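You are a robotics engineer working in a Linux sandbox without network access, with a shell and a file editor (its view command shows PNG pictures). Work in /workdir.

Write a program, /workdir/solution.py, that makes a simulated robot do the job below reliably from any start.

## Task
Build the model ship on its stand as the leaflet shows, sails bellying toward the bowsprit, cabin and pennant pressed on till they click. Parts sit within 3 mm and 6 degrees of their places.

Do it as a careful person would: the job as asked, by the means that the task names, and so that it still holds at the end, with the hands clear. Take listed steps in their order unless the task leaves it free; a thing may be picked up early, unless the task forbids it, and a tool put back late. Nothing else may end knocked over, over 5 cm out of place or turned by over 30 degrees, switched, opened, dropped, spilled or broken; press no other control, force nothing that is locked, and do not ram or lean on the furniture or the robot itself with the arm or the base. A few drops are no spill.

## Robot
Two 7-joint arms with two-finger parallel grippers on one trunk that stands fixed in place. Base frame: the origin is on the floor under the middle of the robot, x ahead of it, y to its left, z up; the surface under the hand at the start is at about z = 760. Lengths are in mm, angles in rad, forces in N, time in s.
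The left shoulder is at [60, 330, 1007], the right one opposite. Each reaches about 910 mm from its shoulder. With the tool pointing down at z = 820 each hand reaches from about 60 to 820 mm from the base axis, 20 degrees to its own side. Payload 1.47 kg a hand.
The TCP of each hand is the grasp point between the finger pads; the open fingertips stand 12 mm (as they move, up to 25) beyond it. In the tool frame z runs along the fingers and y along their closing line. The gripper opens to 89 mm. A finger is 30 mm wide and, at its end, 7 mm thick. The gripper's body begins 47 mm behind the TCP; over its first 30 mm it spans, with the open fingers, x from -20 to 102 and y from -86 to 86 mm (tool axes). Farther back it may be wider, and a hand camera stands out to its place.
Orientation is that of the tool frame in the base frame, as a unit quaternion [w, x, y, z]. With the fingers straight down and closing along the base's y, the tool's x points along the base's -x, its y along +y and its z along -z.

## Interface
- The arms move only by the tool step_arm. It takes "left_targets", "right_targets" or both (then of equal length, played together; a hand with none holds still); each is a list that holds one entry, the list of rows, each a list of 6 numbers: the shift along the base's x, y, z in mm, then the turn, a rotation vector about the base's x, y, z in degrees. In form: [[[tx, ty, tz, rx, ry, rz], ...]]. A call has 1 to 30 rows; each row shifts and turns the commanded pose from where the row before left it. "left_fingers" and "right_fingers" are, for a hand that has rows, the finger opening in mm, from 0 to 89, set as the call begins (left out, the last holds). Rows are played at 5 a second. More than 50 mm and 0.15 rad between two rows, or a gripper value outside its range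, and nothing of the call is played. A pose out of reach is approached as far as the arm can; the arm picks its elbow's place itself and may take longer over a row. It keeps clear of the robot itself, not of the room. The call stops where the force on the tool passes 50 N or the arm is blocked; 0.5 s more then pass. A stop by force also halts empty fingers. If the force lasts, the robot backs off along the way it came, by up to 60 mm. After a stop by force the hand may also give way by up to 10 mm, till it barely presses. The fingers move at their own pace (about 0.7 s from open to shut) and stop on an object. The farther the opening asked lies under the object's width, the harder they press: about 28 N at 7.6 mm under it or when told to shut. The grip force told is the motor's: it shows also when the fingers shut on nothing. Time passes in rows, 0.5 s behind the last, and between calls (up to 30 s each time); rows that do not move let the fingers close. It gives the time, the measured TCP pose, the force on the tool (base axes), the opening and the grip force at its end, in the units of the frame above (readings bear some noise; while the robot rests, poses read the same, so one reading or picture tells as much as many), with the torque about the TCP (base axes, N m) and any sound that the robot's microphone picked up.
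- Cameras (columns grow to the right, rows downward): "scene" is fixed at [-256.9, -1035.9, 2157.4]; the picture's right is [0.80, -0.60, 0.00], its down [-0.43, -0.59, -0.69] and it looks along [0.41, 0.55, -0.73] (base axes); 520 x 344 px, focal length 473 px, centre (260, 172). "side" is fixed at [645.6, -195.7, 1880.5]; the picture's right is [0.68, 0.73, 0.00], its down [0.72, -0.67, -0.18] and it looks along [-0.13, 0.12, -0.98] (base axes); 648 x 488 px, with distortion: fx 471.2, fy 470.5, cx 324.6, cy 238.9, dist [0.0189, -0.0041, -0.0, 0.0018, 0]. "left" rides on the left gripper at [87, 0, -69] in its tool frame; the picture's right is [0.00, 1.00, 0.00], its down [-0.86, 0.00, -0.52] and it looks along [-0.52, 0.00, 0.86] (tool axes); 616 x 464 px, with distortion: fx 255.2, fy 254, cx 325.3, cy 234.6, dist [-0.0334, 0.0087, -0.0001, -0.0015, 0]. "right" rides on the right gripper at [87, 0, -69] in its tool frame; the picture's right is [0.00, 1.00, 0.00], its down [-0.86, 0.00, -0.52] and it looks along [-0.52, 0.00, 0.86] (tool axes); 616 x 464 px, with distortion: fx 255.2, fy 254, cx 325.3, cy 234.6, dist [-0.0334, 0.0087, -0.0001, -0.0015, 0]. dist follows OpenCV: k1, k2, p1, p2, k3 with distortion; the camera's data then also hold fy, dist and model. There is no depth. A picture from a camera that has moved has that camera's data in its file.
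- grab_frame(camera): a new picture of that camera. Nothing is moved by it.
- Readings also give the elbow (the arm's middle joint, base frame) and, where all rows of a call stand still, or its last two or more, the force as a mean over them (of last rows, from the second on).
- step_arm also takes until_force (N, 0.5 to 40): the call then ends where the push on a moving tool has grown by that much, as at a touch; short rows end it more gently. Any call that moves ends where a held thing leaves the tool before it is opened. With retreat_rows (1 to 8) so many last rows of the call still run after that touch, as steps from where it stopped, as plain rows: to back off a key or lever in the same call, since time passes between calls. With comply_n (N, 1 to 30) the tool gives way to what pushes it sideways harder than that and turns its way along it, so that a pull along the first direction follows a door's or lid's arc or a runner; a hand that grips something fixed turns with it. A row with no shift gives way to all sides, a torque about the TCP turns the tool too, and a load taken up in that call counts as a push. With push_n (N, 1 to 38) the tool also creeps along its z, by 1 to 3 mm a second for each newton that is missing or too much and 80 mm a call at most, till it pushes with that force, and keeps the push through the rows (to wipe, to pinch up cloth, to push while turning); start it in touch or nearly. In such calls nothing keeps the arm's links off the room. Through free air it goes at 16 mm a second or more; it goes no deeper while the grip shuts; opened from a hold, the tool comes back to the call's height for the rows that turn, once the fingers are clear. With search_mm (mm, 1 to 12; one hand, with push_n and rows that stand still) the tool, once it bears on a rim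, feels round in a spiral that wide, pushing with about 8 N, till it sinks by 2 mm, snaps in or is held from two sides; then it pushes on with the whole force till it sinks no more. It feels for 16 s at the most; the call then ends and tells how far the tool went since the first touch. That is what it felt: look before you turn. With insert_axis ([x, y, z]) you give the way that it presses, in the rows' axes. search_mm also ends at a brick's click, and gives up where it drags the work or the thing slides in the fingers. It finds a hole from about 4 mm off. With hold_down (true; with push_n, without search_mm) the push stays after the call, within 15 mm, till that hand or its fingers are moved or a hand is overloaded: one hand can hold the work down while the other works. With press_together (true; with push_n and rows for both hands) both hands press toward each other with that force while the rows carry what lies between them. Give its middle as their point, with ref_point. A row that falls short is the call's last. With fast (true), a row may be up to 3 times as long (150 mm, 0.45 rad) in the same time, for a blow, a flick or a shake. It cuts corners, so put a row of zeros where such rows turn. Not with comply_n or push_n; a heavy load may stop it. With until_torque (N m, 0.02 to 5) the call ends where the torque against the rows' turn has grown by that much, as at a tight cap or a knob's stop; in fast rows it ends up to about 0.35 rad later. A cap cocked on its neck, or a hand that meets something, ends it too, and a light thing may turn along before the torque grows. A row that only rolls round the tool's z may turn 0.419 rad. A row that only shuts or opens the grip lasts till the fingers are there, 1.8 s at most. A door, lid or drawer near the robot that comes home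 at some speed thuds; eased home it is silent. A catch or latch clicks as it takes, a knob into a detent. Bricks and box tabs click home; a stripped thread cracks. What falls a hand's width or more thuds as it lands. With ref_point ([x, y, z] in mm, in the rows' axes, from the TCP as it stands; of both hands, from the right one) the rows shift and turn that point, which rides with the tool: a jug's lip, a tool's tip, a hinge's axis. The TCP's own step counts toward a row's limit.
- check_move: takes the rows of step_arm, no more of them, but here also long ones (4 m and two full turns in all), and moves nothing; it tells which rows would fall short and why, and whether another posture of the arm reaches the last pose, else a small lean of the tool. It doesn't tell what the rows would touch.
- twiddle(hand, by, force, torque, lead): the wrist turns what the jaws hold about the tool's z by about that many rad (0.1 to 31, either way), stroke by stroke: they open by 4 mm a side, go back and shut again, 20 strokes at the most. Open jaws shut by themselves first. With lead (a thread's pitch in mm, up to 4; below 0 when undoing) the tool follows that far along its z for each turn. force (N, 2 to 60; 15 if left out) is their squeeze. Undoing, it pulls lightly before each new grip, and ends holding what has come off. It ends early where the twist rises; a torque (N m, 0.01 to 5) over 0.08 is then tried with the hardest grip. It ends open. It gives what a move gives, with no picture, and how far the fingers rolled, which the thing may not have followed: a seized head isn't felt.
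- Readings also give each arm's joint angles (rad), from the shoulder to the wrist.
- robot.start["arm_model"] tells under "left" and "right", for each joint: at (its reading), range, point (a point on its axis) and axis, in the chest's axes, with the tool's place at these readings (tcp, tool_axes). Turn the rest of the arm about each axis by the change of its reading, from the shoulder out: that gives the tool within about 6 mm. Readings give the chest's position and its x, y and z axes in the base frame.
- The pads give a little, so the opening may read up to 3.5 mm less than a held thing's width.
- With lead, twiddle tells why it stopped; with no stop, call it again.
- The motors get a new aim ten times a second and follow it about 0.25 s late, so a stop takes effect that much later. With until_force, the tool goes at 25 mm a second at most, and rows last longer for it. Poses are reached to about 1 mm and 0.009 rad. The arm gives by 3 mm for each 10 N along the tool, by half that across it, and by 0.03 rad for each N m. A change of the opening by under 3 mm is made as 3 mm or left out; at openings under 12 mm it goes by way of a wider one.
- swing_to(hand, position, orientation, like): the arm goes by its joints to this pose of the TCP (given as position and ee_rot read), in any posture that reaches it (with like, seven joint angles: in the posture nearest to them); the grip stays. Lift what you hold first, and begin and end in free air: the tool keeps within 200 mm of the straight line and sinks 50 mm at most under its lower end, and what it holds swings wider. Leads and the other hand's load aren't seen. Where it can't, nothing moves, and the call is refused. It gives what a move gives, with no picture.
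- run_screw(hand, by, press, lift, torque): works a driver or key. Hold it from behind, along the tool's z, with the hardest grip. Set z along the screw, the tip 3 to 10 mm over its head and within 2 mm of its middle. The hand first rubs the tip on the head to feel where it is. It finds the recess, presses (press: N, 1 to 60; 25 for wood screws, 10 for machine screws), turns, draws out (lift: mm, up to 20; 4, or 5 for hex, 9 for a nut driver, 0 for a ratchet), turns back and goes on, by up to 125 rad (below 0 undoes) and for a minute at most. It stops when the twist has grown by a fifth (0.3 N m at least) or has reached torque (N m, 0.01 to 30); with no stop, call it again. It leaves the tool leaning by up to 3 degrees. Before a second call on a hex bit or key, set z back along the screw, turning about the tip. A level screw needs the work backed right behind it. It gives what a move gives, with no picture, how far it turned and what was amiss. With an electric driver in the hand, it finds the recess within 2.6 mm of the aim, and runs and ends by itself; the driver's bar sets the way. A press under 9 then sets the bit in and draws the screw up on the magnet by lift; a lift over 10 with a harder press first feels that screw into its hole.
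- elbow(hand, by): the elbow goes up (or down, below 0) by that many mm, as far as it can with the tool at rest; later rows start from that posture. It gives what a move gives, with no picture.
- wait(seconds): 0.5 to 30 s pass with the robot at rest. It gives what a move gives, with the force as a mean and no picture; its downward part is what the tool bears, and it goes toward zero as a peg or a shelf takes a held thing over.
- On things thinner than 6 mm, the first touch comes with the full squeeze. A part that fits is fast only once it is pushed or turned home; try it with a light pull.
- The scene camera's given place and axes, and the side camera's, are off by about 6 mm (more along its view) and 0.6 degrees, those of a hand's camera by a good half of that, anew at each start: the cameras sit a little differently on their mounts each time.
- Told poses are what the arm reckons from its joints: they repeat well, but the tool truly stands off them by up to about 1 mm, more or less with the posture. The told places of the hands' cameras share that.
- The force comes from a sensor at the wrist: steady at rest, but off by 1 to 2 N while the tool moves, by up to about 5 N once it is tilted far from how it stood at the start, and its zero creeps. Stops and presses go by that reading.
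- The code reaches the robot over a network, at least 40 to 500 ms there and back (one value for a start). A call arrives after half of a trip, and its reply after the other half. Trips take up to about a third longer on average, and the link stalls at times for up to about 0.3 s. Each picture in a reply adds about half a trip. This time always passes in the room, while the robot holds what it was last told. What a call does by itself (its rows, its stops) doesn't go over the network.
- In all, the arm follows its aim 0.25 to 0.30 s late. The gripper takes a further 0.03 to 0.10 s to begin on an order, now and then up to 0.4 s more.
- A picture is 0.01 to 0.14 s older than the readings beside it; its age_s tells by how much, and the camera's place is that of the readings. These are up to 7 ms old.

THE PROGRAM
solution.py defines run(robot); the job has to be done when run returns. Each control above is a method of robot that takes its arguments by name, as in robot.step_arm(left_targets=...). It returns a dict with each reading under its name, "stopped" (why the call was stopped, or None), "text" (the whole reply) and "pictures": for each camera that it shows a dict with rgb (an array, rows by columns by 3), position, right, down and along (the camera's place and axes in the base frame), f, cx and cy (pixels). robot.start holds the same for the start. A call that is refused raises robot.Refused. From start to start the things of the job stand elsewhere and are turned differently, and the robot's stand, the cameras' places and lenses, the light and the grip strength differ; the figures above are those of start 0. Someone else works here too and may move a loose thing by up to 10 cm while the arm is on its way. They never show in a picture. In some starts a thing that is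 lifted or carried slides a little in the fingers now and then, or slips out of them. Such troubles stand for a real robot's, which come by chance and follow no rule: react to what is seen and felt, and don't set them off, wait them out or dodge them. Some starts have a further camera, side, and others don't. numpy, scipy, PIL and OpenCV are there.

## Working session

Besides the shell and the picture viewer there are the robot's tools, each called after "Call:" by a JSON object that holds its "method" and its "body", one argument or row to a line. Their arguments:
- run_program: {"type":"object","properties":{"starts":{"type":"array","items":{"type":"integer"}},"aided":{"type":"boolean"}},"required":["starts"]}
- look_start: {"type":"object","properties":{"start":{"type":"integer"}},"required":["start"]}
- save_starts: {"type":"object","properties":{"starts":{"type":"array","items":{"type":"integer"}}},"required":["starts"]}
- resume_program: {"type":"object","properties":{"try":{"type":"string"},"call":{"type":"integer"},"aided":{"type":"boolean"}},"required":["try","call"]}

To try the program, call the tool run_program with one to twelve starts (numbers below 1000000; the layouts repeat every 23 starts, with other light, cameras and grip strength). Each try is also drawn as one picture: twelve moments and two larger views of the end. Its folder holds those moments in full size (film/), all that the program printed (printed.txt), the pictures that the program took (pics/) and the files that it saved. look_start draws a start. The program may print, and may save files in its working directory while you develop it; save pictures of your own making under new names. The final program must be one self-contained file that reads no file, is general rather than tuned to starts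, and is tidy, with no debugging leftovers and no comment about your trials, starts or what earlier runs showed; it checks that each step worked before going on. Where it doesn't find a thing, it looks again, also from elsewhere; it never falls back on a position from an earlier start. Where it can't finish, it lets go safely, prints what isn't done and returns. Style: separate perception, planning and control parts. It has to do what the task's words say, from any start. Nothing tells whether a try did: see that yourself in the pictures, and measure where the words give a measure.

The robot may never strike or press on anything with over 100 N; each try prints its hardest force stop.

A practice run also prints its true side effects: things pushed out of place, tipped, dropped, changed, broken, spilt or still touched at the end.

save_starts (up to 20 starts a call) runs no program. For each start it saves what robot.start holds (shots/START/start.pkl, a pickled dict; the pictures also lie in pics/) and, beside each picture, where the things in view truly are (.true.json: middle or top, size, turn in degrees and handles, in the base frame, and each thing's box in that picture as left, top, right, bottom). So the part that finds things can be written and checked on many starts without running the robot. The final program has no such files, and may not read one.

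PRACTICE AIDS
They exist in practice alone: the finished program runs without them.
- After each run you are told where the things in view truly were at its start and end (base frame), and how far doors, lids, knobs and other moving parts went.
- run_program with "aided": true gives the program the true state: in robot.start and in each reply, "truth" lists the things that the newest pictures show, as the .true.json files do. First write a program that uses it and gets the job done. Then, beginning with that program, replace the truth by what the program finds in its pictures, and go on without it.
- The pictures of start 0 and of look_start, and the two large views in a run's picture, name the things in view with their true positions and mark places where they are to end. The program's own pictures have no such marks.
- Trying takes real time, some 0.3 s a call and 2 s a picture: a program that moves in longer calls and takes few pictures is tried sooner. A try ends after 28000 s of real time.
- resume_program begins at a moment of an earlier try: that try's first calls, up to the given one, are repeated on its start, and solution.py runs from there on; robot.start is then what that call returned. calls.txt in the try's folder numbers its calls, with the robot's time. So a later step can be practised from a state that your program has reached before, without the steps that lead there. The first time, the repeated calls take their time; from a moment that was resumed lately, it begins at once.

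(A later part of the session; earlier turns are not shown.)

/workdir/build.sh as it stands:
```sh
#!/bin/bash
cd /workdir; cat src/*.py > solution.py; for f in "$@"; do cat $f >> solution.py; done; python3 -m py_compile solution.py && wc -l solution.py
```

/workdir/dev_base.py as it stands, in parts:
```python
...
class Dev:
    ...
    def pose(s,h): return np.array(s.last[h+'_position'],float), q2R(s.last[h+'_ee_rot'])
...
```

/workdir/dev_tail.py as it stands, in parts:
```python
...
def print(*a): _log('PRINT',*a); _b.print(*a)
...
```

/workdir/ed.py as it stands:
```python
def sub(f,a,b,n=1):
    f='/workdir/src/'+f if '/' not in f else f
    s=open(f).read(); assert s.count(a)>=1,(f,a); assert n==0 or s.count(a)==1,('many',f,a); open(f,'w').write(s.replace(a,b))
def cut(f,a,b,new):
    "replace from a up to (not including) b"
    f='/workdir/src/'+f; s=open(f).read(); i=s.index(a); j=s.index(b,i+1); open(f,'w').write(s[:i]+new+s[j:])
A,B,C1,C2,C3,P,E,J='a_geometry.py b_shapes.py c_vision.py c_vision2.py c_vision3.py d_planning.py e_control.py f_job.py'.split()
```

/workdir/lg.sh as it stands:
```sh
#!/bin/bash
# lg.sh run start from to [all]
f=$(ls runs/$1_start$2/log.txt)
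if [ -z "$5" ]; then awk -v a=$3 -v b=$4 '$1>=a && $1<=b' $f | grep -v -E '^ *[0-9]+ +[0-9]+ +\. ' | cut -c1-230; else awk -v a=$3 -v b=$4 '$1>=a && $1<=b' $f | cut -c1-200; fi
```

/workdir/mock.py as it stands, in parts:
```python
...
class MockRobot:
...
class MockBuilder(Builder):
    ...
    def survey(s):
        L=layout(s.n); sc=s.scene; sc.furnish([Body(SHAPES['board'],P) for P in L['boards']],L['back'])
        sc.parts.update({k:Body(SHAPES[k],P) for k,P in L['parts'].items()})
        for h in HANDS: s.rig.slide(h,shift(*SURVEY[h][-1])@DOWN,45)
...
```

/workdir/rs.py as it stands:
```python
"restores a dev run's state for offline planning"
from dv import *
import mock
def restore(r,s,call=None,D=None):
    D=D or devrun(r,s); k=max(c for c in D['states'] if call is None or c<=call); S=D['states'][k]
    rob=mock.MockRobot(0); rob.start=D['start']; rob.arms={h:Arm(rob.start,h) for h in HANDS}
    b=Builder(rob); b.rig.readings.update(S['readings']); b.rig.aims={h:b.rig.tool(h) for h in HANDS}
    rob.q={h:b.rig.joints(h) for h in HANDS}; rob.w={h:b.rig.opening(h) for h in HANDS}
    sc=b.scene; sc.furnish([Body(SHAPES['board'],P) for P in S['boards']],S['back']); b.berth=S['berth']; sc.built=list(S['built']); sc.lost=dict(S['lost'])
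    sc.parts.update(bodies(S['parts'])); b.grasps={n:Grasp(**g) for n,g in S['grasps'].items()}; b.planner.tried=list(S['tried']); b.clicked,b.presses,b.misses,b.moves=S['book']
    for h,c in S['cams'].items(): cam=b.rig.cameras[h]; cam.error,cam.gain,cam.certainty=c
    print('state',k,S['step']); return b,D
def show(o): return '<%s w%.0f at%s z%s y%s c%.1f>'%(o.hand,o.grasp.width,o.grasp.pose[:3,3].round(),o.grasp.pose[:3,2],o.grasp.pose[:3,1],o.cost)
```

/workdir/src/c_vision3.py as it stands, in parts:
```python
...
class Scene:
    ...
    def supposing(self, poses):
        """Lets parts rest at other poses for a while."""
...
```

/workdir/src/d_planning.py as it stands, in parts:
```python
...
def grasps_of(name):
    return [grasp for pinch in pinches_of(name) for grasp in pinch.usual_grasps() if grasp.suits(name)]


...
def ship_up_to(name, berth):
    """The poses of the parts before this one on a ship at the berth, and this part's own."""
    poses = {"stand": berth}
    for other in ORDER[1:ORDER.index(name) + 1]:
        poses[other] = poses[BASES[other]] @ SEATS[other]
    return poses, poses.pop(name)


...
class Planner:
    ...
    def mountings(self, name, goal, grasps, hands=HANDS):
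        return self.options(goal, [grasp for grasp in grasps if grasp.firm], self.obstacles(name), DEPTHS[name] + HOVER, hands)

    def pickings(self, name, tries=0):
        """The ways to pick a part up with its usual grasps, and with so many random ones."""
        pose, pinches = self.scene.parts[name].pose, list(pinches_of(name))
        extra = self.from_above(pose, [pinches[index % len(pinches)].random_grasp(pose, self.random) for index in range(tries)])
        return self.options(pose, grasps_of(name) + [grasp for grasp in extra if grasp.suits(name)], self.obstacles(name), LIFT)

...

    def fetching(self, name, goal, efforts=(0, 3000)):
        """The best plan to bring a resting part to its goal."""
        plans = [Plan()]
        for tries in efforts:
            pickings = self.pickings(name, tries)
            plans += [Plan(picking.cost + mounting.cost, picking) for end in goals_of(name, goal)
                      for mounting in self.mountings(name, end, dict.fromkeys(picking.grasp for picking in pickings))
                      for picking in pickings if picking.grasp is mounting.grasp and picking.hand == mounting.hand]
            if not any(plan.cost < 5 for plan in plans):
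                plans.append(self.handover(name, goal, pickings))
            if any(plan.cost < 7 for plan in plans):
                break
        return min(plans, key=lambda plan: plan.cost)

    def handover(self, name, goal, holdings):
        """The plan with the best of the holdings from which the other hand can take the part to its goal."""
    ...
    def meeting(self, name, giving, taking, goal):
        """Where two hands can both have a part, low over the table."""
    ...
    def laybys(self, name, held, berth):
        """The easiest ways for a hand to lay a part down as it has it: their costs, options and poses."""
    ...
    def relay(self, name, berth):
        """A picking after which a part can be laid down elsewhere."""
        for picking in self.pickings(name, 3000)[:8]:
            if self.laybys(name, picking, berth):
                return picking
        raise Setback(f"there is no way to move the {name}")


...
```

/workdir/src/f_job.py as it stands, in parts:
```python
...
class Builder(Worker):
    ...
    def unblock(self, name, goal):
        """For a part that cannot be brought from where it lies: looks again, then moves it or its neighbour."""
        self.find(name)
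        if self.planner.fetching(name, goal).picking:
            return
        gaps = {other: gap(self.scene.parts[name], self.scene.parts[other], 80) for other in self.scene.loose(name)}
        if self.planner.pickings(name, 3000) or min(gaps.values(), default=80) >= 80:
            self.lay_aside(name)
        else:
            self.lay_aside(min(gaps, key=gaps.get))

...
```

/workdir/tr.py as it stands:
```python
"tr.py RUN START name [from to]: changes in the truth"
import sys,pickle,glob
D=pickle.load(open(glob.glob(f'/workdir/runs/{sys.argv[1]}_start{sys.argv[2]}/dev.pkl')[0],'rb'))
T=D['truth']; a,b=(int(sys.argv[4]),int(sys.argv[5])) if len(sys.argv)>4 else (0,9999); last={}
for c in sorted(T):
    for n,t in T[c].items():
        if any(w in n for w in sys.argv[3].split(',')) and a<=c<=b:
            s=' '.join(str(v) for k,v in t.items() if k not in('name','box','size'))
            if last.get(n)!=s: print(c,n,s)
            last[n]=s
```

```bash
cd /workdir && cat src/c_vision3.py
```

```text
def habits_of(name):
    """How a part may lie, the likeliest way first: as usual, tumbled, or tumbled onto the ship."""
    habit, frame = HABITS[name], turn(Z, -BRACE * (name in MAST_HOLES))
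    tumbled = replace(habit, rests=[(face @ frame, 15) for face in FACES], heights=(TABLE - 3, BOARD + 12))
    if name == "hull":
        tumbled = replace(tumbled, colours=("brown", "red", "oak"), rests=[(turn(X, roll), 9) for roll in range(0, 360, 30)])
    return habit, tumbled, replace(tumbled, heights=(BOARD + 12, TABLE + KEEL + DECK + 12))


LEVEL = Slack((5, 5, 1.5), (0.3, 0.3, 5))
LOOSE = Slack(6, 9)
SEATED = Slack(3, 3)
IN_HOLE = Slack(1.5, 4)
IN_HAND = Slack((3, 0.8, 3), (3, 6, 3), np.array([0, 0, 18.0]))
WIDE, NARROW = (9, 6, 4, 3, 2), (6, 4, 3, 2)
# The share of a part's outline that is borne out when it is surely found, and that under which it is not found.
SURE = {"stand": 0.6, "hull": 0.6, "cabin": 0.5, "bowsprit": 0.52, "pennant": 0.45, **dict.fromkeys(MAST_HOLES, 0.6)}
LIKELY = {name: share - 0.14 for name, share in SURE.items()}
# So many points of outline leave no doubt which way round a part lies.
PLENTY = 500


@dataclass
class Sighting:
    """A body fitted to views, the share of its outline that they bear out, and that outline's length."""
    body: Body = None
    share: float = 0.0
    count: int = 0

    def merit(self):
        return self.share * np.sqrt(self.count)


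def best_of(sightings):
    return max(sightings, key=Sighting.merit, default=Sighting())


def examine(views, body, slack, known, spans=NARROW):
    body = replace(body)
    views = [view for view in views if view.covers(view.pixels(carry(body.seen_from(view), body.shape.corners)), 10).any()]
    return Sighting(body, *agreement(fit(views, {body: slack}, known, spans)))


def mistakes(body):
    """The poses that are easily taken for a body's own: slid along its axes, or turned about its bulk."""
    shape = body.shape
    changes = [shift(*side * axis * (3 + 0.12 * shape.half_size)) for axis in (X, Y, Z) for side in (1, -1)]
    changes += [turn(axis, angle) for axis in (X, Y, Z) for angle in (-90, -20, 20, 90, 180)]
    changes += [turn(Z, angle) for angle in (-135, -50, 50, 135)]
    return [body.pose @ shift(*shape.bulk) @ change @ shift(*-shape.bulk) for change in changes]


def wobbles(body):
    """The poses that a body may have rocked into: in the fingers if it is held, else on its foot."""
    pivot = carry(inverse(body.pose), IN_HAND.pivot) if body.hand else np.zeros(3)
    changes = [turn(axis, side * angle) for axis, angle in ((X, 4), (Y, 4), (Z, 7)) for side in (1, -1)]
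    return [body.pose @ shift(*pivot) @ change @ shift(*-pivot) for change in changes]


def slips(body):
    """The poses that a held body may have slid or swung into."""
    poses = [motion(np.r_[x, 0, z, 0, np.radians(swing), 0], IN_HAND.pivot) @ body.pose
             for x, z, swing in itertools.product((-6, 0, 6), (-6, 0, 6, 12), (-32, -16, 0, 16, 32))]
    poses += [motion(np.radians(side * angle) * np.r_[0, 0, 0, axis], IN_HAND.pivot) @ body.pose for side in (1, -1)
              for axis, angles in ((Y, (45, 60, 75, 90)), (X, (10, 20)), (Z, (10, 20))) for angle in angles]
    return poses + [body.pose @ turn(Z, spin) for spin in (-45, -30, -15, 15, 30, 45)]


def polish(views, sighting, slack, known, rivals, gain=1.03):
    """The best sighting that is reached from this one by way of rival poses, each better by the gain."""
    for _ in range(4):
        rival = best_of(examine(views, replace(sighting.body, pose=pose), slack, known, (9, 5, 3)) for pose in rivals(sighting.body))
        rival = examine(views, rival.body, slack, known)
        if rival.merit() <= gain * sighting.merit():
            break
        sighting = rival
    return sighting


def identify(views, shape, habit, region, known):
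    """The best sighting of a shape in a region."""
    slack = LOOSE if any(wobble for _, wobble in habit.rests) else LEVEL
    return best_of(examine(views, Body(shape, pose), slack, known) for pose, _ in search(views, shape, habit, region, known))


def around(point, reach):
    return point[:2] - reach, point[:2] + reach


def ground_map(views, colour, xs, ys, height):
    """For a grid on a level plane: whether any view shows this colour there."""
    spots = box(xs, ys, (height,))
    ground = [COLOURS.index(name) for name in (colour, "cloth", "wood", "white")]
    found = np.zeros(len(spots), bool)
    for view in views:
        points = carry(inverse(view.eye()), spots)
        pixels = view.pixels(points)
        shades = view.sample(pixels.reshape(len(xs), len(ys), 2)).reshape(-1, 1, 3) * view.camera.gain
        off = unlikeness(shades, ground)
        found |= view.covers(pixels, 5) & (points[:, 2] > 0) & (off[:, 0] <= off.min(1)) & (off[:, 0] < 25)
    return found.reshape(len(xs), len(ys))


def find_boards(views):
    """The two parts boards, the left one first."""
    grid, shape = 5, SHAPES["board"]
    xs, ys = np.arange(250, 900, grid), np.arange(-750, 700, grid)
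    wood, cloth = ground_map(views, "wood", xs, ys, BOARD), ground_map(views, "cloth", xs, ys, TABLE)
    size = (shape.half_size[:2] * 2 / grid).astype(int)
    inside, outside = (cv2.boxFilter(np.float32(wood) - cloth, -1, tuple(size + rim), normalize=False,
                                     borderType=cv2.BORDER_CONSTANT) for rim in (0, 8))
    score, boards = 2 * inside - outside, []
    for side in (1, -1):
        row, column = np.unravel_index(np.argmax(np.where(side * ys > 50, score, -np.inf)), score.shape)
        board = Body(shape, shift(xs[row], ys[column], TABLE) @ turn(Z, -90))
        fit(views, {board: Slack((15, 15, 0.1), (0.01, 0.01, 6))}, spans=(18, 12, 6, 3))
        boards.append(board)
    return boards


def find_leaflet(views, boards):
    """How far ahead the leaflet's foot is: where the cloth ends behind the gap between the boards."""
    x, y = np.mean([board.pose[:2, 3] for board in boards], 0)
    xs = np.arange(x + 110, x + 330, 2)
    cloth = ground_map(views, "cloth", xs, np.arange(y - 190, y + 160, 5), TABLE).mean(1) > 0.15
    return xs[np.argmax(np.convolve(~cloth, np.ones(25), "valid"))]


def obstacle(*clouds):
    return Shape([Piece("obstacle", "white", cloud, 0) for cloud in clouds])


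def extruded(outline, side, height):
    return np.array([(x, side * y, z) for x, y in outline for z in (0, height)], float)


CHOCKS = obstacle(*[box(10, 10, (0, 23)) + place for place in box((-55, 15), (27, 93), (0,))])
RACK = obstacle(box((-130, 90), (-12, 32), (0, 29)))
TABLE_TOP = obstacle(box((250, 1300), 1200, (TABLE - 200, TABLE)))
# About the middle of the leaflet's foot: the leaflet, and on either side the cards, baskets, crates and plates.
LEAFLET = obstacle(np.vstack([box((0, 300), 225, (0,)), box((135, 300), 225, (265,))]))
BACKDROP = obstacle(LEAFLET.corners, box((255, 600), 700, (0, 700)),
                    *[extruded(outline, side, height) for side, nudge in ((1, 0), (-1, 55)) for outline, height in (
                        ([(-80, 610 + nudge), (-25, 420 + nudge), (75, 280 + nudge), (185, 215), (300, 215), (300, 900), (-80, 900)], 105),
                        ([(90, 620), (255, 320), (255, 1200), (20, 1200), (20, 740)], 500),
                        ([(-320, 640), (-80, 640), (-80, 1100), (-320, 1100)], 30))])
WHOLE_TABLE = ((280, -800), (900, 700))
SEARCH_ORDER = ("stand", "hull", "tall mast", "middle mast", "short mast", "cabin", "bowsprit", "pennant")


class Scene:
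    """What is believed about the room, and how views bring that up to date.

    parts holds the parts whose poses are known and lost the last known places of the others.
    built lists the parts of the ship so far; they move along with the stand.
    """

    def __init__(self):
        self.parts, self.lost, self.built = {}, {}, []
        self.boards, self.leaflet, self.fixtures = [], None, [Body(TABLE_TOP, np.eye(4))]
        self.front = self.back = self.centre = 0.0

    # ---- what is known

    def others(self, *names):
        return [body for name, body in self.parts.items() if name not in names]

    def resting(self, *but):
        return [body for body in self.others(*but) if not body.hand]

    def loose(self, *but):
        """The names of the parts that lie about."""
        return [name for name, body in self.parts.items() if not body.hand and name not in (*self.built, *but)]

    def load(self, hand):
        """The name of the part that a hand holds, if any."""
        return next((name for name, body in self.parts.items() if body.hand == hand), None)

    def middle(self, name):
        return carry(self.parts[name].pose, SHAPES[name].centre) if name in self.parts else self.lost[name]

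    def seat(self, name):
        return self.parts[BASES[name]].pose @ SEATS[name]

    def ground(self, points):
        """The height of the board or table under each point."""
        over = [within(carry(inverse(board.pose), points), around(np.zeros(2), board.shape.half_size[:2])) for board in self.boards]
        return np.where(np.any(over, 0), BOARD, TABLE)

    def ship(self, *but):
        """The built parts as one rigid body."""
        pose = self.parts["stand"].pose
        return Body(Shape([replace(piece, points=carry(inverse(pose) @ self.parts[name].pose, piece.points))
                           for name in self.built if name not in but for piece in SHAPES[name].pieces]), pose)

    def riders(self, name):
        return [other for other in self.built if BASES.get(other) == name]

    def askew(self, name):
        """Whether a built mast leans or is turned in its hole."""
        return name in MAST_HOLES and gap_between(self.seat(name), self.parts[name].pose)[1] > 3

    def move(self, name, pose):
        """Moves a part and all that is built onto it."""
        for rider in self.riders(name):
            self.move(rider, pose @ inverse(self.parts[name].pose) @ self.parts[rider].pose)
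        self.parts[name].pose = pose

    def unbuild(self, name):
        """A part no longer counts as built, and what sat on it is lost."""
        if name in self.built:
            self.built.remove(name)
        for rider in self.riders(name):
            self.lose(rider)

    def lose(self, name, place=None):
        self.lost[name] = self.middle(name) if place is None else place
        self.unbuild(name)
        self.parts.pop(name, None)

    @contextmanager
    def supposing(self, poses):
        """Lets parts rest at other poses for a while."""
        actual = self.parts
        self.parts = {**actual, **{name: Body(SHAPES[name], pose) for name, pose in poses.items()}}
        try:
            yield
        finally:
            self.parts = actual

    # ---- what views tell

    def furnish(self, boards, back):
        self.boards, self.back = boards, back
        self.front = min(carry(board.pose, board.shape.corners)[:, 0].min() for board in boards)
        self.centre = np.mean([board.pose[1, 3] for board in boards])
        self.leaflet = Body(LEAFLET, shift(back, self.centre - 8, TABLE))
        self.fixtures += boards + [Body(CHOCKS, boards[0].pose), Body(RACK, boards[1].pose), Body(BACKDROP, self.leaflet.pose)]

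    def survey(self, views):
        """Finds the boards, the leaflet and the parts, and with them how the cameras sit. Gives the parts in doubt."""
        boards = find_boards(views)
        self.furnish(boards, find_leaflet(views, boards))
        for name in SEARCH_ORDER:
            if not self.locate(name, views, WHOLE_TABLE):
                self.lose(name, boards[name in MAST_HOLES].pose[:3, 3])
        outlines = fit(views, {body: LEVEL if lean(body.pose) < 1 else LOOSE for body in self.others()}, spans=(3, 2, 2), calibrate=True)
        return [name for name in SEARCH_ORDER if agreement(outlines_of(self.parts.get(name), outlines))[0] < SURE[name]]

    def flattened(self, sighting, views, known):
        """A sighting of a nearly upright part as standing flat on the ground, if the views allow that."""
        body = sighting.body
        if body and lean(body.pose) < 25:
            middle = carry(body.pose, body.shape.centre)
            pose = turn(Z, heading(body.pose))
            pose[:3, 3] = np.r_[(middle - carry(pose, body.shape.centre))[:2], self.ground(middle)]
            if abs(pose[2, 3] - body.pose[2, 3]) < 10:
                flat = examine(views, Body(body.shape, pose), LEVEL, known)
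                return flat if flat.share > sighting.share - 0.05 else sighting
        return sighting

    def sight(self, name, views, region=None):
        """The best sighting of a resting part: where it was or, if that is not sure, within a region."""
        known, best = self.others(name) + [self.leaflet], Sighting()

        def better(sighting):
            if sighting.body and (sighting.share < SURE[name] or sighting.count < PLENTY):
                sighting = polish(views, sighting, LOOSE, known, mistakes)
            return best_of([best, self.flattened(sighting, views, known)])

        if name in self.parts:
            best = better(examine(views, self.parts[name], LOOSE, known, WIDE))
        for habit in habits_of(name):
            if best.share < SURE[name]:
                best = better(identify(views, SHAPES[name], habit, region or around(self.middle(name), 150), known))
        return best

    def accept(self, name, sighting, needed=LIKELY):
        """Takes a sighting for true if enough of it is borne out; tells whether it did."""
        if sighting.share > needed[name]:
            self.parts[name] = sighting.body
            self.lost.pop(name, None)
        return sighting.share > needed[name]

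    def locate(self, name, views, region=None, needed=LIKELY):
        return self.accept(name, self.sight(name, views, region), needed)

    def locate_ship(self, views):
        """Measures the ship; if it is not where it was, searches round there. Tells whether it is found."""
        ship, known = self.ship(), self.others(*self.built) + [self.leaflet]
        ship.pose = shift(*ship.pose[:2, 3], TABLE) @ turn(Z, heading(ship.pose))
        best = examine(views, ship, LEVEL, known, WIDE)
        if best.share < SURE["stand"]:
            habit = replace(HABITS["stand"], colours=("oak", "white") if "hull" in self.built else ("brass",))
            best = best_of([best, identify(views, ship.shape, habit, around(ship.pose[:3, 3], 150), known)])
        if best.share > LIKELY["stand"]:
            self.move("stand", best.body.pose)
        for name in MAST_HOLES:
            if name in self.built:
                self.review_mast(name, views)
        return best.share > LIKELY["stand"]

    def review_mast(self, name, views):
        """Notices if a built mast has come to stand otherwise in its hole."""
        mast, known = self.parts[name], self.others(name)
        believed, slack = examine(views, mast, Slack(1, 0.3), known), replace(IN_HOLE, pivot=mast.pose[:3, 3])
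        if believed.count > 150 and believed.share < SURE[name] + 0.1:
            best = polish(views, believed, slack, known, wobbles)
            if best.share > SURE[name] - 0.05 and best.merit() > 1.12 * believed.merit():
                self.move(name, best.body.pose)

    def review(self, name, views):
        """Brings the loose parts next to a part up to date, as far as the views show them."""
        for other in self.loose(name):
            if np.linalg.norm(self.middle(other) - self.middle(name)) < SHAPES[name].radius + SHAPES[other].radius + 50:
                if examine(views, self.parts[other], SEATED, self.others(other), (2,)).count > 120:
                    self.locate(other, views, needed=SURE)

    def track(self, name, views):
        """Measures how a held part sits in the fingers; tells whether it has slid or swung there."""
        part, known = self.parts[name], self.others(name)
        believed = examine(views, part, Slack(0.1, 0.1), known, (2,))
        best = polish(views, examine(views, part, IN_HAND, known, WIDE), IN_HAND, known, wobbles, 1.05)
        if best.share < SURE[name]:
            best = polish(views[-1:], examine(views[-1:], best.body, IN_HAND, known), IN_HAND, known, slips, 1.15)
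            best = polish(views, examine(views, best.body, IN_HAND, known), IN_HAND, known, wobbles, 1.05)
        return self.accept(name, best) and best.merit() > 1.2 * believed.merit()

    def measure(self, views, slacks, spans):
        """Fits the named parts, each by itself, along with the rest of the ship. Gives their sightings."""
        ship, bodies = self.ship(*slacks), {name: replace(self.parts[name]) for name in slacks}
        outlines = fit(views, {ship: LEVEL, **{bodies[name]: slack for name, slack in slacks.items()}},
                       self.others(*slacks, *self.built), spans)
        sightings = {name: Sighting(body, *agreement(outlines_of(body, outlines)))
                     for name, body in {**bodies, "ship": ship}.items()}
        if sightings.pop("ship").share > LIKELY["stand"]:
            self.move("stand", ship.pose)
        return sightings

    def align(self, name, views):
        """Measures a held part and what it goes onto in the same views."""
        slacks = {name: IN_HAND, **({"tall mast": SEATED} if name == "pennant" else {})}
        for other, sighting in self.measure(views, slacks, NARROW).items():
            self.accept(other, sighting)

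    def judge(self, name, views):
        """How a built part sits: True if on its seat, False if not, None if the views do not tell."""
        base = {"tall mast": SEATED} if name == "pennant" else {}
        found = self.measure(views, {name: SEATED, **base}, WIDE)
        if min(sighting.share - LIKELY[other] for other, sighting in found.items()) < 0:
            return None
        self.parts.update({other: sighting.body for other, sighting in found.items()})
        seated = close(self.seat(name), self.parts[name].pose, 3.5, 12 if name in MAST_HOLES else 6)
        if seated and name not in MAST_HOLES and not base:
            self.parts[name].pose = self.seat(name)
        return seated
```

```bash
cd /workdir && export OMP_NUM_THREADS=1 OPENBLAS_NUM_THREADS=1; cat > t41.py <<'E'
from mock import *
from rs import show
for n in map(int,sys.argv[1:]):
    r=MockRobot(n); b=MockBuilder(r); b.n=n; b.note=''; b.survey(); sc=b.scene; pl=b.planner
    berth=pl.berth(); before,goal=ship_up_to('pennant',berth)
    P=sc.parts['pennant'].pose; print(n,'berth',berth[:2,3],'pennant',P[:3,3].round(),'z',P[:3,2].round(2),'x',P[:3,0].round(2),'front',sc.front,'back',sc.back, 'boards',[B.pose[:2,3].round() for B in sc.boards])
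    with sc.supposing(before):
        for tries in (0,3000,20000):
            t=time.time(); ps=pl.pickings('pennant',tries); print(tries,len(ps),'%.0fs'%(time.time()-t))
            for p in ps[:5]: print('   ',show(p))
            t=time.time(); plan=pl.handover('pennant',goal,ps); print('  handover',plan.cost,'%.0fs'%(time.time()-t),plan.picking and (show(plan.picking),show(plan.meeting.taking)))
        ms=pl.mountings('pennant',goal,grasps_of('pennant')); print(len(ms))
        for p in ms[:6]: print('   m',show(p))
E
python3 t41.py 4 11 16 2>&1 | cut -c1-220; grep -n -A14 'pennant' src/b_shapes.py | sed -n 1,60p
```

```text
4 berth [597.68 -17.5 ] pennant [625. 449. 768.] z [ 0.15  0.99 -0.01] x [-0.97  0.14 -0.2 ] front 537.6835924167935 back 835.0 boards [array([659., 290.]), array([ 665., -305.])]
0 0 0s
  handover inf 1s None
3000 12 1s
    <left w15 at[-4. 22. 14.] z[ 0.12 -0.7  -0.7 ] y[ 0.99  0.16 -0.  ] c3.8>
    <left w15 at[-5. 22. 13.] z[ 0.24 -0.95  0.19] y[-0.97 -0.24  0.  ] c4.0>
    <left w15 at[-6. 21. 12.] z[ 0.26 -0.96  0.13] y[-0.97 -0.26  0.  ] c4.0>
    <left w15 at[-4. 23.  8.] z[ 0.15 -0.89  0.43] y[-0.99 -0.16  0.  ] c4.2>
    <left w15 at[-4. 22. 13.] z[ 0.17 -0.98  0.11] y[ 0.99  0.17 -0.  ] c4.2>
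  handover 12.299406340552359 1s ('<left w15 at[-4. 23.  9.] z[ 0.15 -0.85 -0.51] y[ 0.98  0.17 -0.  ] c5.7>', '<right w3 at[ 2.  0. 49.] z[-0.5   0.   -0.87] y[-0. -1. -0.] c3.6>')
20000 88 3s
    <left w15 at[-4. 20. 12.] z[ 0.2  -0.95  0.23] y[ 0.98  0.21 -0.  ] c3.7>
    <left w15 at[-4. 21. 14.] z[ 0.15 -0.74 -0.65] y[-0.98 -0.2   0.  ] c3.8>
    <left w15 at[-4. 21.  9.] z[ 0.2  -0.93  0.32] y[-0.98 -0.21  0.  ] c3.8>
    <left w15 at[-4. 21. 10.] z[ 0.17 -0.94  0.3 ] y[-0.98 -0.18  0.  ] c3.8>
    <left w15 at[-4. 21. 13.] z[ 0.16 -0.79 -0.59] y[-0.98 -0.19  0.  ] c3.9>
  handover 10.703912020079695 1s ('<left w15 at[-4. 24.  7.] z[ 0.14 -0.89 -0.43] y[ 0.99  0.16 -0.  ] c4.5>', '<right w3 at[-3.  0. 48.] z[-0.26  0.   -0.97] y[-0. -1. -0.] c3.2>')
66
   m <right w15 at[ 5.  0. 26.] z[-0.26  0.   -0.97] y[-0. -1. -0.] c1.3>
   m <right w15 at[ 5.  0. 26.] z[-0.26  0.   -0.97] y[0. 1. 0.] c1.3>
   m <left w15 at[-4. -2. 26.] z[ 0.22  0.13 -0.97] y[ 0.5  -0.87 -0.  ] c1.3>
   m <left w15 at[-5.  0. 26.] z[ 0.26  0.   -0.97] y[-0. -1. -0.] c1.3>
   m <left w15 at[-5.  0. 26.] z[ 0.26  0.   -0.97] y[0. 1. 0.] c1.3>
   m <left w15 at[-4. -2. 26.] z[ 0.22  0.13 -0.97] y[-0.5   0.87  0.  ] c1.4>
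11 berth [ 606.36 -110.  ] pennant [685. 315. 768.] z [ 0.27  0.96 -0.  ] x [-0.95  0.26 -0.2 ] front 546.36 back 835.0 boards [array([665., 155.]), array([ 665., -455.])]
0 0 0s
  handover inf 1s None
3000 3 0s
    <left w15 at[-5. 22. 13.] z[ 0.24 -0.95  0.19] y[-0.97 -0.24  0.  ] c4.3>
    <left w15 at[-4. 23.  8.] z[ 0.15 -0.89  0.43] y[-0.99 -0.16  0.  ] c4.3>
    <left w15 at[-4. 23.  7.] z[ 0.14 -0.87  0.48] y[ 0.99  0.16 -0.  ] c4.5>
  handover inf 1s None
20000 26 3s
    <left w15 at[-4. 20. 12.] z[ 0.2  -0.95  0.23] y[ 0.98  0.21 -0.  ] c3.8>
    <left w15 at[-5. 21. 13.] z[ 0.23 -0.94  0.25] y[-0.97 -0.24  0.  ] c3.9>
    <left w15 at[-6. 20. 16.] z[ 0.28 -0.95  0.11] y[-0.96 -0.29  0.  ] c4.0>
    <left w15 at[-3. 22. 13.] z[ 0.15 -0.97  0.2 ] y[-0.99 -0.16  0.  ] c4.1>
    <left w15 at[-3. 22. 10.] z[ 0.14 -0.93  0.35] y[ 0.99  0.15 -0.  ] c4.1>
  handover 11.868240125710816 1s ('<left w15 at[-4. 23.  9.] z[ 0.14 -0.86 -0.49] y[-0.99 -0.16  0.  ] c4.5>', '<right w3 at[ 6.  0. 48.] z[-0.71  0.   -0.71] y[0. 1. 0.] c4.4>')
79
   m <right w15 at[ 0.  0. 27.] z[ 0.  0. -1.] y[0. 1. 0.] c1.0>
   m <right w15 at[ 0.  0. 27.] z[ 0.  0. -1.] y[-0. -1. -0.] c1.0>
   m <right w15 at[ 0.  0. 27.] z[ 0.  0. -1.] y[-0.5   0.87  0.  ] c1.0>
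   m <right w15 at[ 0.  0. 27.] z[ 0.  0. -1.] y[ 0.5  -0.87 -0.  ] c1.0>
   m <right w15 at[ 5.  0. 26.] z[-0.26  0.   -0.97] y[0. 1. 0.] c1.2>
   m <right w15 at[ 5.  0. 26.] z[-0.26  0.   -0.97] y[-0. -1. -0.] c1.2>
16 berth [584.68  57.  ] pennant [436. 352. 767.] z [-1.   -0.04  0.01] x [ 0.01 -0.23  0.97] front 444.68359241679354 back 736.0 boards [array([565., 355.]), array([ 566., -241.])]
0 0 0s
  handover inf 1s None
3000 10 0s
    <left w15 at[23.  5.  7.] z[-0.86 -0.17  0.48] y[ 0.2  -0.98 -0.  ] c4.5>
    <left w15 at[20.  4.  8.] z[-0.97 -0.2   0.1 ] y[ 0.2  -0.98 -0.  ] c4.7>
    <left w15 at[20.  5.  6.] z[-0.96 -0.26  0.08] y[ 0.26 -0.96 -0.  ] c4.7>
    <left w15 at[20.  6.  9.] z[-0.96 -0.28  0.07] y[ 0.28 -0.96 -0.  ] c4.9>
    <left w15 at[22.  5. 13.] z[-0.97 -0.2   0.11] y[ 0.2  -0.98 -0.  ] c5.2>
  handover 12.783181683338626 1s ('<right w15 at[23.  5.  9.] z[-0.84 -0.18 -0.51] y[ 0.21 -0.98 -0.  ] c6.6>', '<left w3 at[-8.  0. 45.] z[ 0.5   0.   -0.87] y[-0. -1. -0.] c3.2>')
20000 72 3s
    <left w15 at[22.  6.  9.] z[-0.9  -0.24  0.36] y[ 0.25 -0.97 -0.  ] c4.4>
    <left w15 at[21.  5. 11.] z[-0.94 -0.23  0.25] y[ 0.24 -0.97 -0.  ] c4.4>
    <left w15 at[22.  6.  7.] z[-0.91 -0.23  0.34] y[ 0.25 -0.97 -0.  ] c4.4>
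    <left w15 at[22.  5.  7.] z[-0.93 -0.2   0.31] y[ 0.21 -0.98 -0.  ] c4.4>
    <left w15 at[22.  6.  5.] z[-0.82 -0.21  0.53] y[ 0.25 -0.97 -0.  ] c4.4>
  handover 11.31215004306322 1s ('<right w15 at[23.  5.  9.] z[-0.85 -0.17 -0.49] y[-0.2   0.98  0.  ] c5.2>', '<left w3 at[-8.  0. 45.] z[ 0.5   0.   -0.87] y[-0. -1. -0.] c3.2>')
83
   m <left w15 at[ 0.  0. 27.] z[ 0.  0. -1.] y[-0. -1. -0.] c1.1>
   m <left w15 at[ 0.  0. 27.] z[ 0.  0. -1.] y[0. 1. 0.] c1.1>
   m <left w15 at[ 0.  0. 27.] z[ 0.  0. -1.] y[ 0.5  -0.87 -0.  ] c1.1>
   m <left w15 at[ 0.  0. 27.] z[ 0.  0. -1.] y[-0.5   0.87  0.  ] c1.1>
   m <left w15 at[-4. -2. 26.] z[ 0.22  0.13 -0.97] y[ 0.5  -0.87 -0.  ] c1.2>
   m <left w15 at[-4. -2. 26.] z[ 0.22  0.13 -0.97] y[-0.5   0.87  0.  ] c1.2>
88:def pennant_shape():
89-    cap, staff, neck = 7.42, 1.69, 18.13
90-    flag = sheet([(1, 0, 25.42), (1, 0, 39.03), (30.11, 0, 32.63)], 0.17)
91-    return Shape([Piece("cap", "yellow", lathe([(0, cap), (13.23, cap), (neck, staff)])),
92-                  Piece("staff", "yellow", lathe([(neck - 1, staff), (39.34, staff)], sides=10)),
93-                  Piece("flag", "red", carry(turn(Z, 4), flag))])
94-
95-
96-def sail_pieces(top, half, foot):
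97-    """A sail under its yard as flat patches: three across, and three down with the stripe between."""
98-    drops = (0, 0.38, 0.63, 1)
99-    pieces = []
100-    for band, column in itertools.product(range(3), range(3)):
101-        across, drop = box(np.linspace(-1, 1, 4)[column:column + 2], drops[band:band + 2]).T
102-        belly = 6.50 + 12.92 * (1 - 0.61 * across ** 2) * np.sin(2.47 * drop)
--
156:          "pennant": pennant_shape(), "board": board_shape(), **{name: mast_shape(name) for name in MAST_HOLES}}
157-# To the fingers, a sail fills the whole plane of its yard.
158-SOLIDS = {name: Shape(shape.pieces + [Piece("sail", "cream", carry(turn(Z, BRACE), box((4.1, 7), half + 2, (foot - 2, top))))
159-                                      for top, half, foot in SAILS.get(name, ())]) for name, shape in SHAPES.items()}
160-
161-# The parts in the leaflet's order: what each one goes onto, its pose there, and how deep it engages.
162:ORDER = ("stand", "hull", "cabin", "bowsprit", "tall mast", "short mast", "middle mast", "pennant")
163:BASES = {**dict.fromkeys(ORDER[2:], "hull"), "hull": "stand", "pennant": "tall mast"}
164:SEATS = {"hull": shift(z=KEEL), "pennant": shift(z=MAST_HEIGHTS["tall mast"]),
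165-         **{name: shift(x, 0, DECK) for name, x in {**STUDS, **MAST_HOLES}.items()}}
166:DEPTHS = {"stand": 0.0, "hull": 13.2, "cabin": 8.2, "bowsprit": 9.5, "pennant": 9.9, **dict.fromkeys(MAST_HOLES, 16.9)}
```

```bash
cd /workdir && export OMP_NUM_THREADS=1 OPENBLAS_NUM_THREADS=1; cat > e9.py <<'E'
from ed import *
sub(P,'''    def fetching(self, name, goal, efforts=(0, 3000)):
        """The best plan to bring a resting part to its goal."""''','''    def fetching(self, name, goal, efforts=(0, 3000, 15000)):
        """The best plan to bring a resting part to its goal. The worse the plans, the more grasps are tried."""''')
sub(P,'''            if any(plan.cost < 7 for plan in plans):''','''            if any(plan.cost < (13 if tries else 7) for plan in plans):''')
sub(P,'''        for picking in self.pickings(name, 3000)[:8]:
            if self.laybys(name, picking, berth):
                return picking
''','''        for tries in (3000, 15000):
            for picking in self.pickings(name, tries)[:8]:
                if self.laybys(name, picking, berth):
                    return picking
''')
sub(J,"self.planner.pickings(name, 3000) or min","self.planner.pickings(name, 15000) or min")
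E
python3 e9.py; python3 mkres.py 015 4 568
```

```text
2612 solution.py
put_on
```

Call:
{"method": "resume_program", "body": {
  "try": "015_start4",
  "call": 568,
  "aided": true
}}

```text
start 4: the program ran to its end; ended at 1161 s after 104 calls; force stops 0; side effects: none; picture: runs/018_start4/film.png
truly, at the start (base frame, mm): ship stand middle [647.0, 5.0, 784.0], turned 80.0 degrees; ship hull middle [719.0, 296.0, 796.0], turned -89.0 degrees; short mast middle [527.0, -237.0, 772.0], turned -139.0 degrees; tall mast middle [729.0, -381.0, 782.0], turned 35.0 degrees; middle mast middle [759.0, -199.0, 782.0], turned 85.0 degrees; bowsprit middle [600.0, 174.0, 799.0], turned 120.0 degrees; stern cabin middle [649.0, 275.0, 782.0], turned 172.0 degrees; pennant cap middle [620.0, 470.0, 765.0], turned 171.0 degrees; ship parts board middle [659.0, 290.0, 771.0], turned -89.0 degrees; ship parts board middle [665.0, -305.0, 774.0], turned -90.0 degrees
truly, at the end (base frame, mm): ship stand middle [599.0, -19.0, 784.0], turned -90.0 degrees; ship hull middle [599.0, -19.0, 823.0], turned -91.0 degrees; short mast middle [596.0, 22.0, 888.0], turned -91.0 degrees; tall mast middle [591.0, -35.0, 928.0], turned -91.0 degrees; middle mast middle [593.0, -77.0, 905.0], turned -92.0 degrees; bowsprit middle [597.0, -136.0, 870.0], turned -91.0 degrees; stern cabin middle [600.0, 75.0, 853.0], turned 89.0 degrees; pennant cap middle [620.0, 438.0, 769.0], turned -56.0 degrees; ship parts board middle [659.0, 290.0, 771.0], turned -89.0 degrees
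Setback: there is no spot for the pennant.
Setback: there is no way to move the pennant.
Setback: there is no way to move the pennant.
Setback: there is no way to move the pennant.
Setback: there is no way to move the pennant.
Setback: there is no way to move the pennant.
Not done: the pennant is not fitted.
```

```bash
cd /workdir && ./lg.sh 018 4 0 2000 | head -90; python3 tr.py 018 4 pennant | head -20
```

```text
568     0 PUT_ON pennant
568     0  fetching pennant 4s
568     0  UNBLOCK pennant [ 599.  -19. 1023.] h-91
568     0   FIND pennant
568     0    LOOK_AT  290 3
580   971    FIT0 sight v[0,1,2]  q0 0.61 best 0.65/119 n53 pennant [ 0.8 -0.7  0.3 -2.4 23.9  0. ] 
580   971   fetching pennant 3s
580   971   LAY_ASIDE pennant
580   971    TAKE pennant <left w15 at[-6. 21. 16.] z[ 0.3 -1.   0. ] y[ 1.   0.3 -0. ] c5.8>
592   990     FIT1 sight v[3,4,5]  q0 0.66 best 0.66/200 n27 pennant [ 0.  -1.   3.  -0.8  1.  -0.8] 
599  1004     FIT2 track v[6] True q0 0.28 best 0.58/52 n16 pennant [ 0.  -0.7 -2.3  0.6  6.7 -0.5] 
599  1004    RAISED there is no spot for the pennant ['lay_aside', 'g', 'layby']
599  1004 PRINT Setback: there is no spot for the pennant.
599  1004 RECOVER
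600  1006 PUT_ON pennant
600  1006  LAY_ASIDE pennant
600  1006   SET_DOWN pennant <left w14 at[-6. 20. 14.] z[ 0.3 -0.9  0.2] y[1.  0.3 0. ] c5.1> [630. 460. 776.] h-54
603  1013    FIT3 track v[7] False q0 0.57 best 0.66/45 n9 pennant [-1.   0.   0.9 -0.3  0.8  1. ] 
605  1019    RELEASE pennant
618  1032    FIT4 sight v[8,9,10]  q0 0.54 best 0.54/191 n27 pennant [ 0.1 -0.3 -3.   0.6  6.4  1.5] 
618  1032  fetching pennant 4s
618  1032  UNBLOCK pennant [ 599.  -19. 1023.] h-91
618  1032   FIND pennant
618  1032    LOOK_AT  290 3
629  1052    FIT5 sight v[11,12,13]  q0 0.66 best 0.66/120 n27 pennant [ 0.2  0.1 -1.6  2.3  4.7 -3.4] 
629  1052   fetching pennant 4s
629  1052   LAY_ASIDE pennant
629  1052    RAISED there is no way to move the pennant ['lay_aside', 'g', 'relay']
629  1052 PRINT Setback: there is no way to move the pennant.
629  1052 RECOVER
630  1062 PUT_ON pennant
630  1062  fetching pennant 3s
630  1062  UNBLOCK pennant [ 599.  -19. 1023.] h-91
630  1062   FIND pennant
630  1062    LOOK_AT  290 3
639  1076    FIT6 sight v[14,15,16]  q0 0.66 best 0.66/117 n27 pennant [-0.1  0.   0.4  1.6  1.7 -0.7] 
639  1076   fetching pennant 4s
639  1076   LAY_ASIDE pennant
639  1076    RAISED there is no way to move the pennant ['lay_aside', 'g', 'relay']
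639  1076 PRINT Setback: there is no way to move the pennant.
639  1076 RECOVER
640  1086 PUT_ON pennant
640  1086  fetching pennant 4s
640  1086  UNBLOCK pennant [ 599.  -19. 1023.] h-91
640  1086   FIND pennant
640  1086    LOOK_AT  290 3
649  1101    FIT7 sight v[17,18,19]  q0 0.65 best 0.65/118 n27 pennant [ 0.2  0.4 -0.9 -0.2  0.9 -0.1] 
649  1101   fetching pennant 4s
649  1101   LAY_ASIDE pennant
649  1101    RAISED there is no way to move the pennant ['lay_aside', 'g', 'relay']
649  1101 PRINT Setback: there is no way to move the pennant.
649  1101 RECOVER
650  1110 PUT_ON pennant
650  1110  fetching pennant 4s
650  1110  UNBLOCK pennant [ 599.  -19. 1023.] h-91
650  1110   FIND pennant
650  1110    LOOK_AT  290 3
659  1124    FIT8 sight v[20,21,22]  q0 0.65 best 0.65/114 n27 pennant [-0.4 -0.3 -0.1  1.1 -0.1  0.4] 
659  1124   fetching pennant 4s
659  1124   LAY_ASIDE pennant
659  1124    RAISED there is no way to move the pennant ['lay_aside', 'g', 'relay']
659  1124 PRINT Setback: there is no way to move the pennant.
659  1124 RECOVER
660  1134 PUT_ON pennant
660  1134  fetching pennant 4s
660  1134  UNBLOCK pennant [ 599.  -19. 1023.] h-91
660  1134   FIND pennant
660  1134    LOOK_AT  290 3
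671  1151    FIT9 sight v[23,24,25]  q0 0.67 best 0.67/122 n27 pennant [ 0.  -0.9  0.3 -2.2 -1.5 -0.1] 
671  1151   fetching pennant 4s
671  1151   LAY_ASIDE pennant
671  1151    RAISED there is no way to move the pennant ['lay_aside', 'g', 'relay']
671  1151 PRINT Setback: there is no way to move the pennant.
671  1151 FINISH
672  1161  PRINT Not done: the pennant is not fitted.
672  1161 cpu 83 MB 134
569 pennant cap [620.0, 470.0, 765.0] 171.0 90 [753.0, 776.0]
595 pennant cap [620.0, 470.0, 764.0] 172.0 96 [751.0, 778.0]
596 pennant cap [621.0, 470.0, 764.0] 173.0 98 [750.0, 778.0]
597 pennant cap [621.0, 470.0, 809.0] 173.0 98 [795.0, 823.0]
601 pennant cap [618.0, 438.0, 804.0] -54.0 91 [796.0, 813.0]
602 pennant cap [619.0, 438.0, 804.0] -55.0 91 [796.0, 813.0]
604 pennant cap [619.0, 438.0, 789.0] -54.0 90 [781.0, 797.0]
605 pennant cap [620.0, 439.0, 771.0] -54.0 90 [763.0, 779.0]
607 pennant cap [620.0, 438.0, 769.0] -56.0 83 [756.0, 781.0]
```

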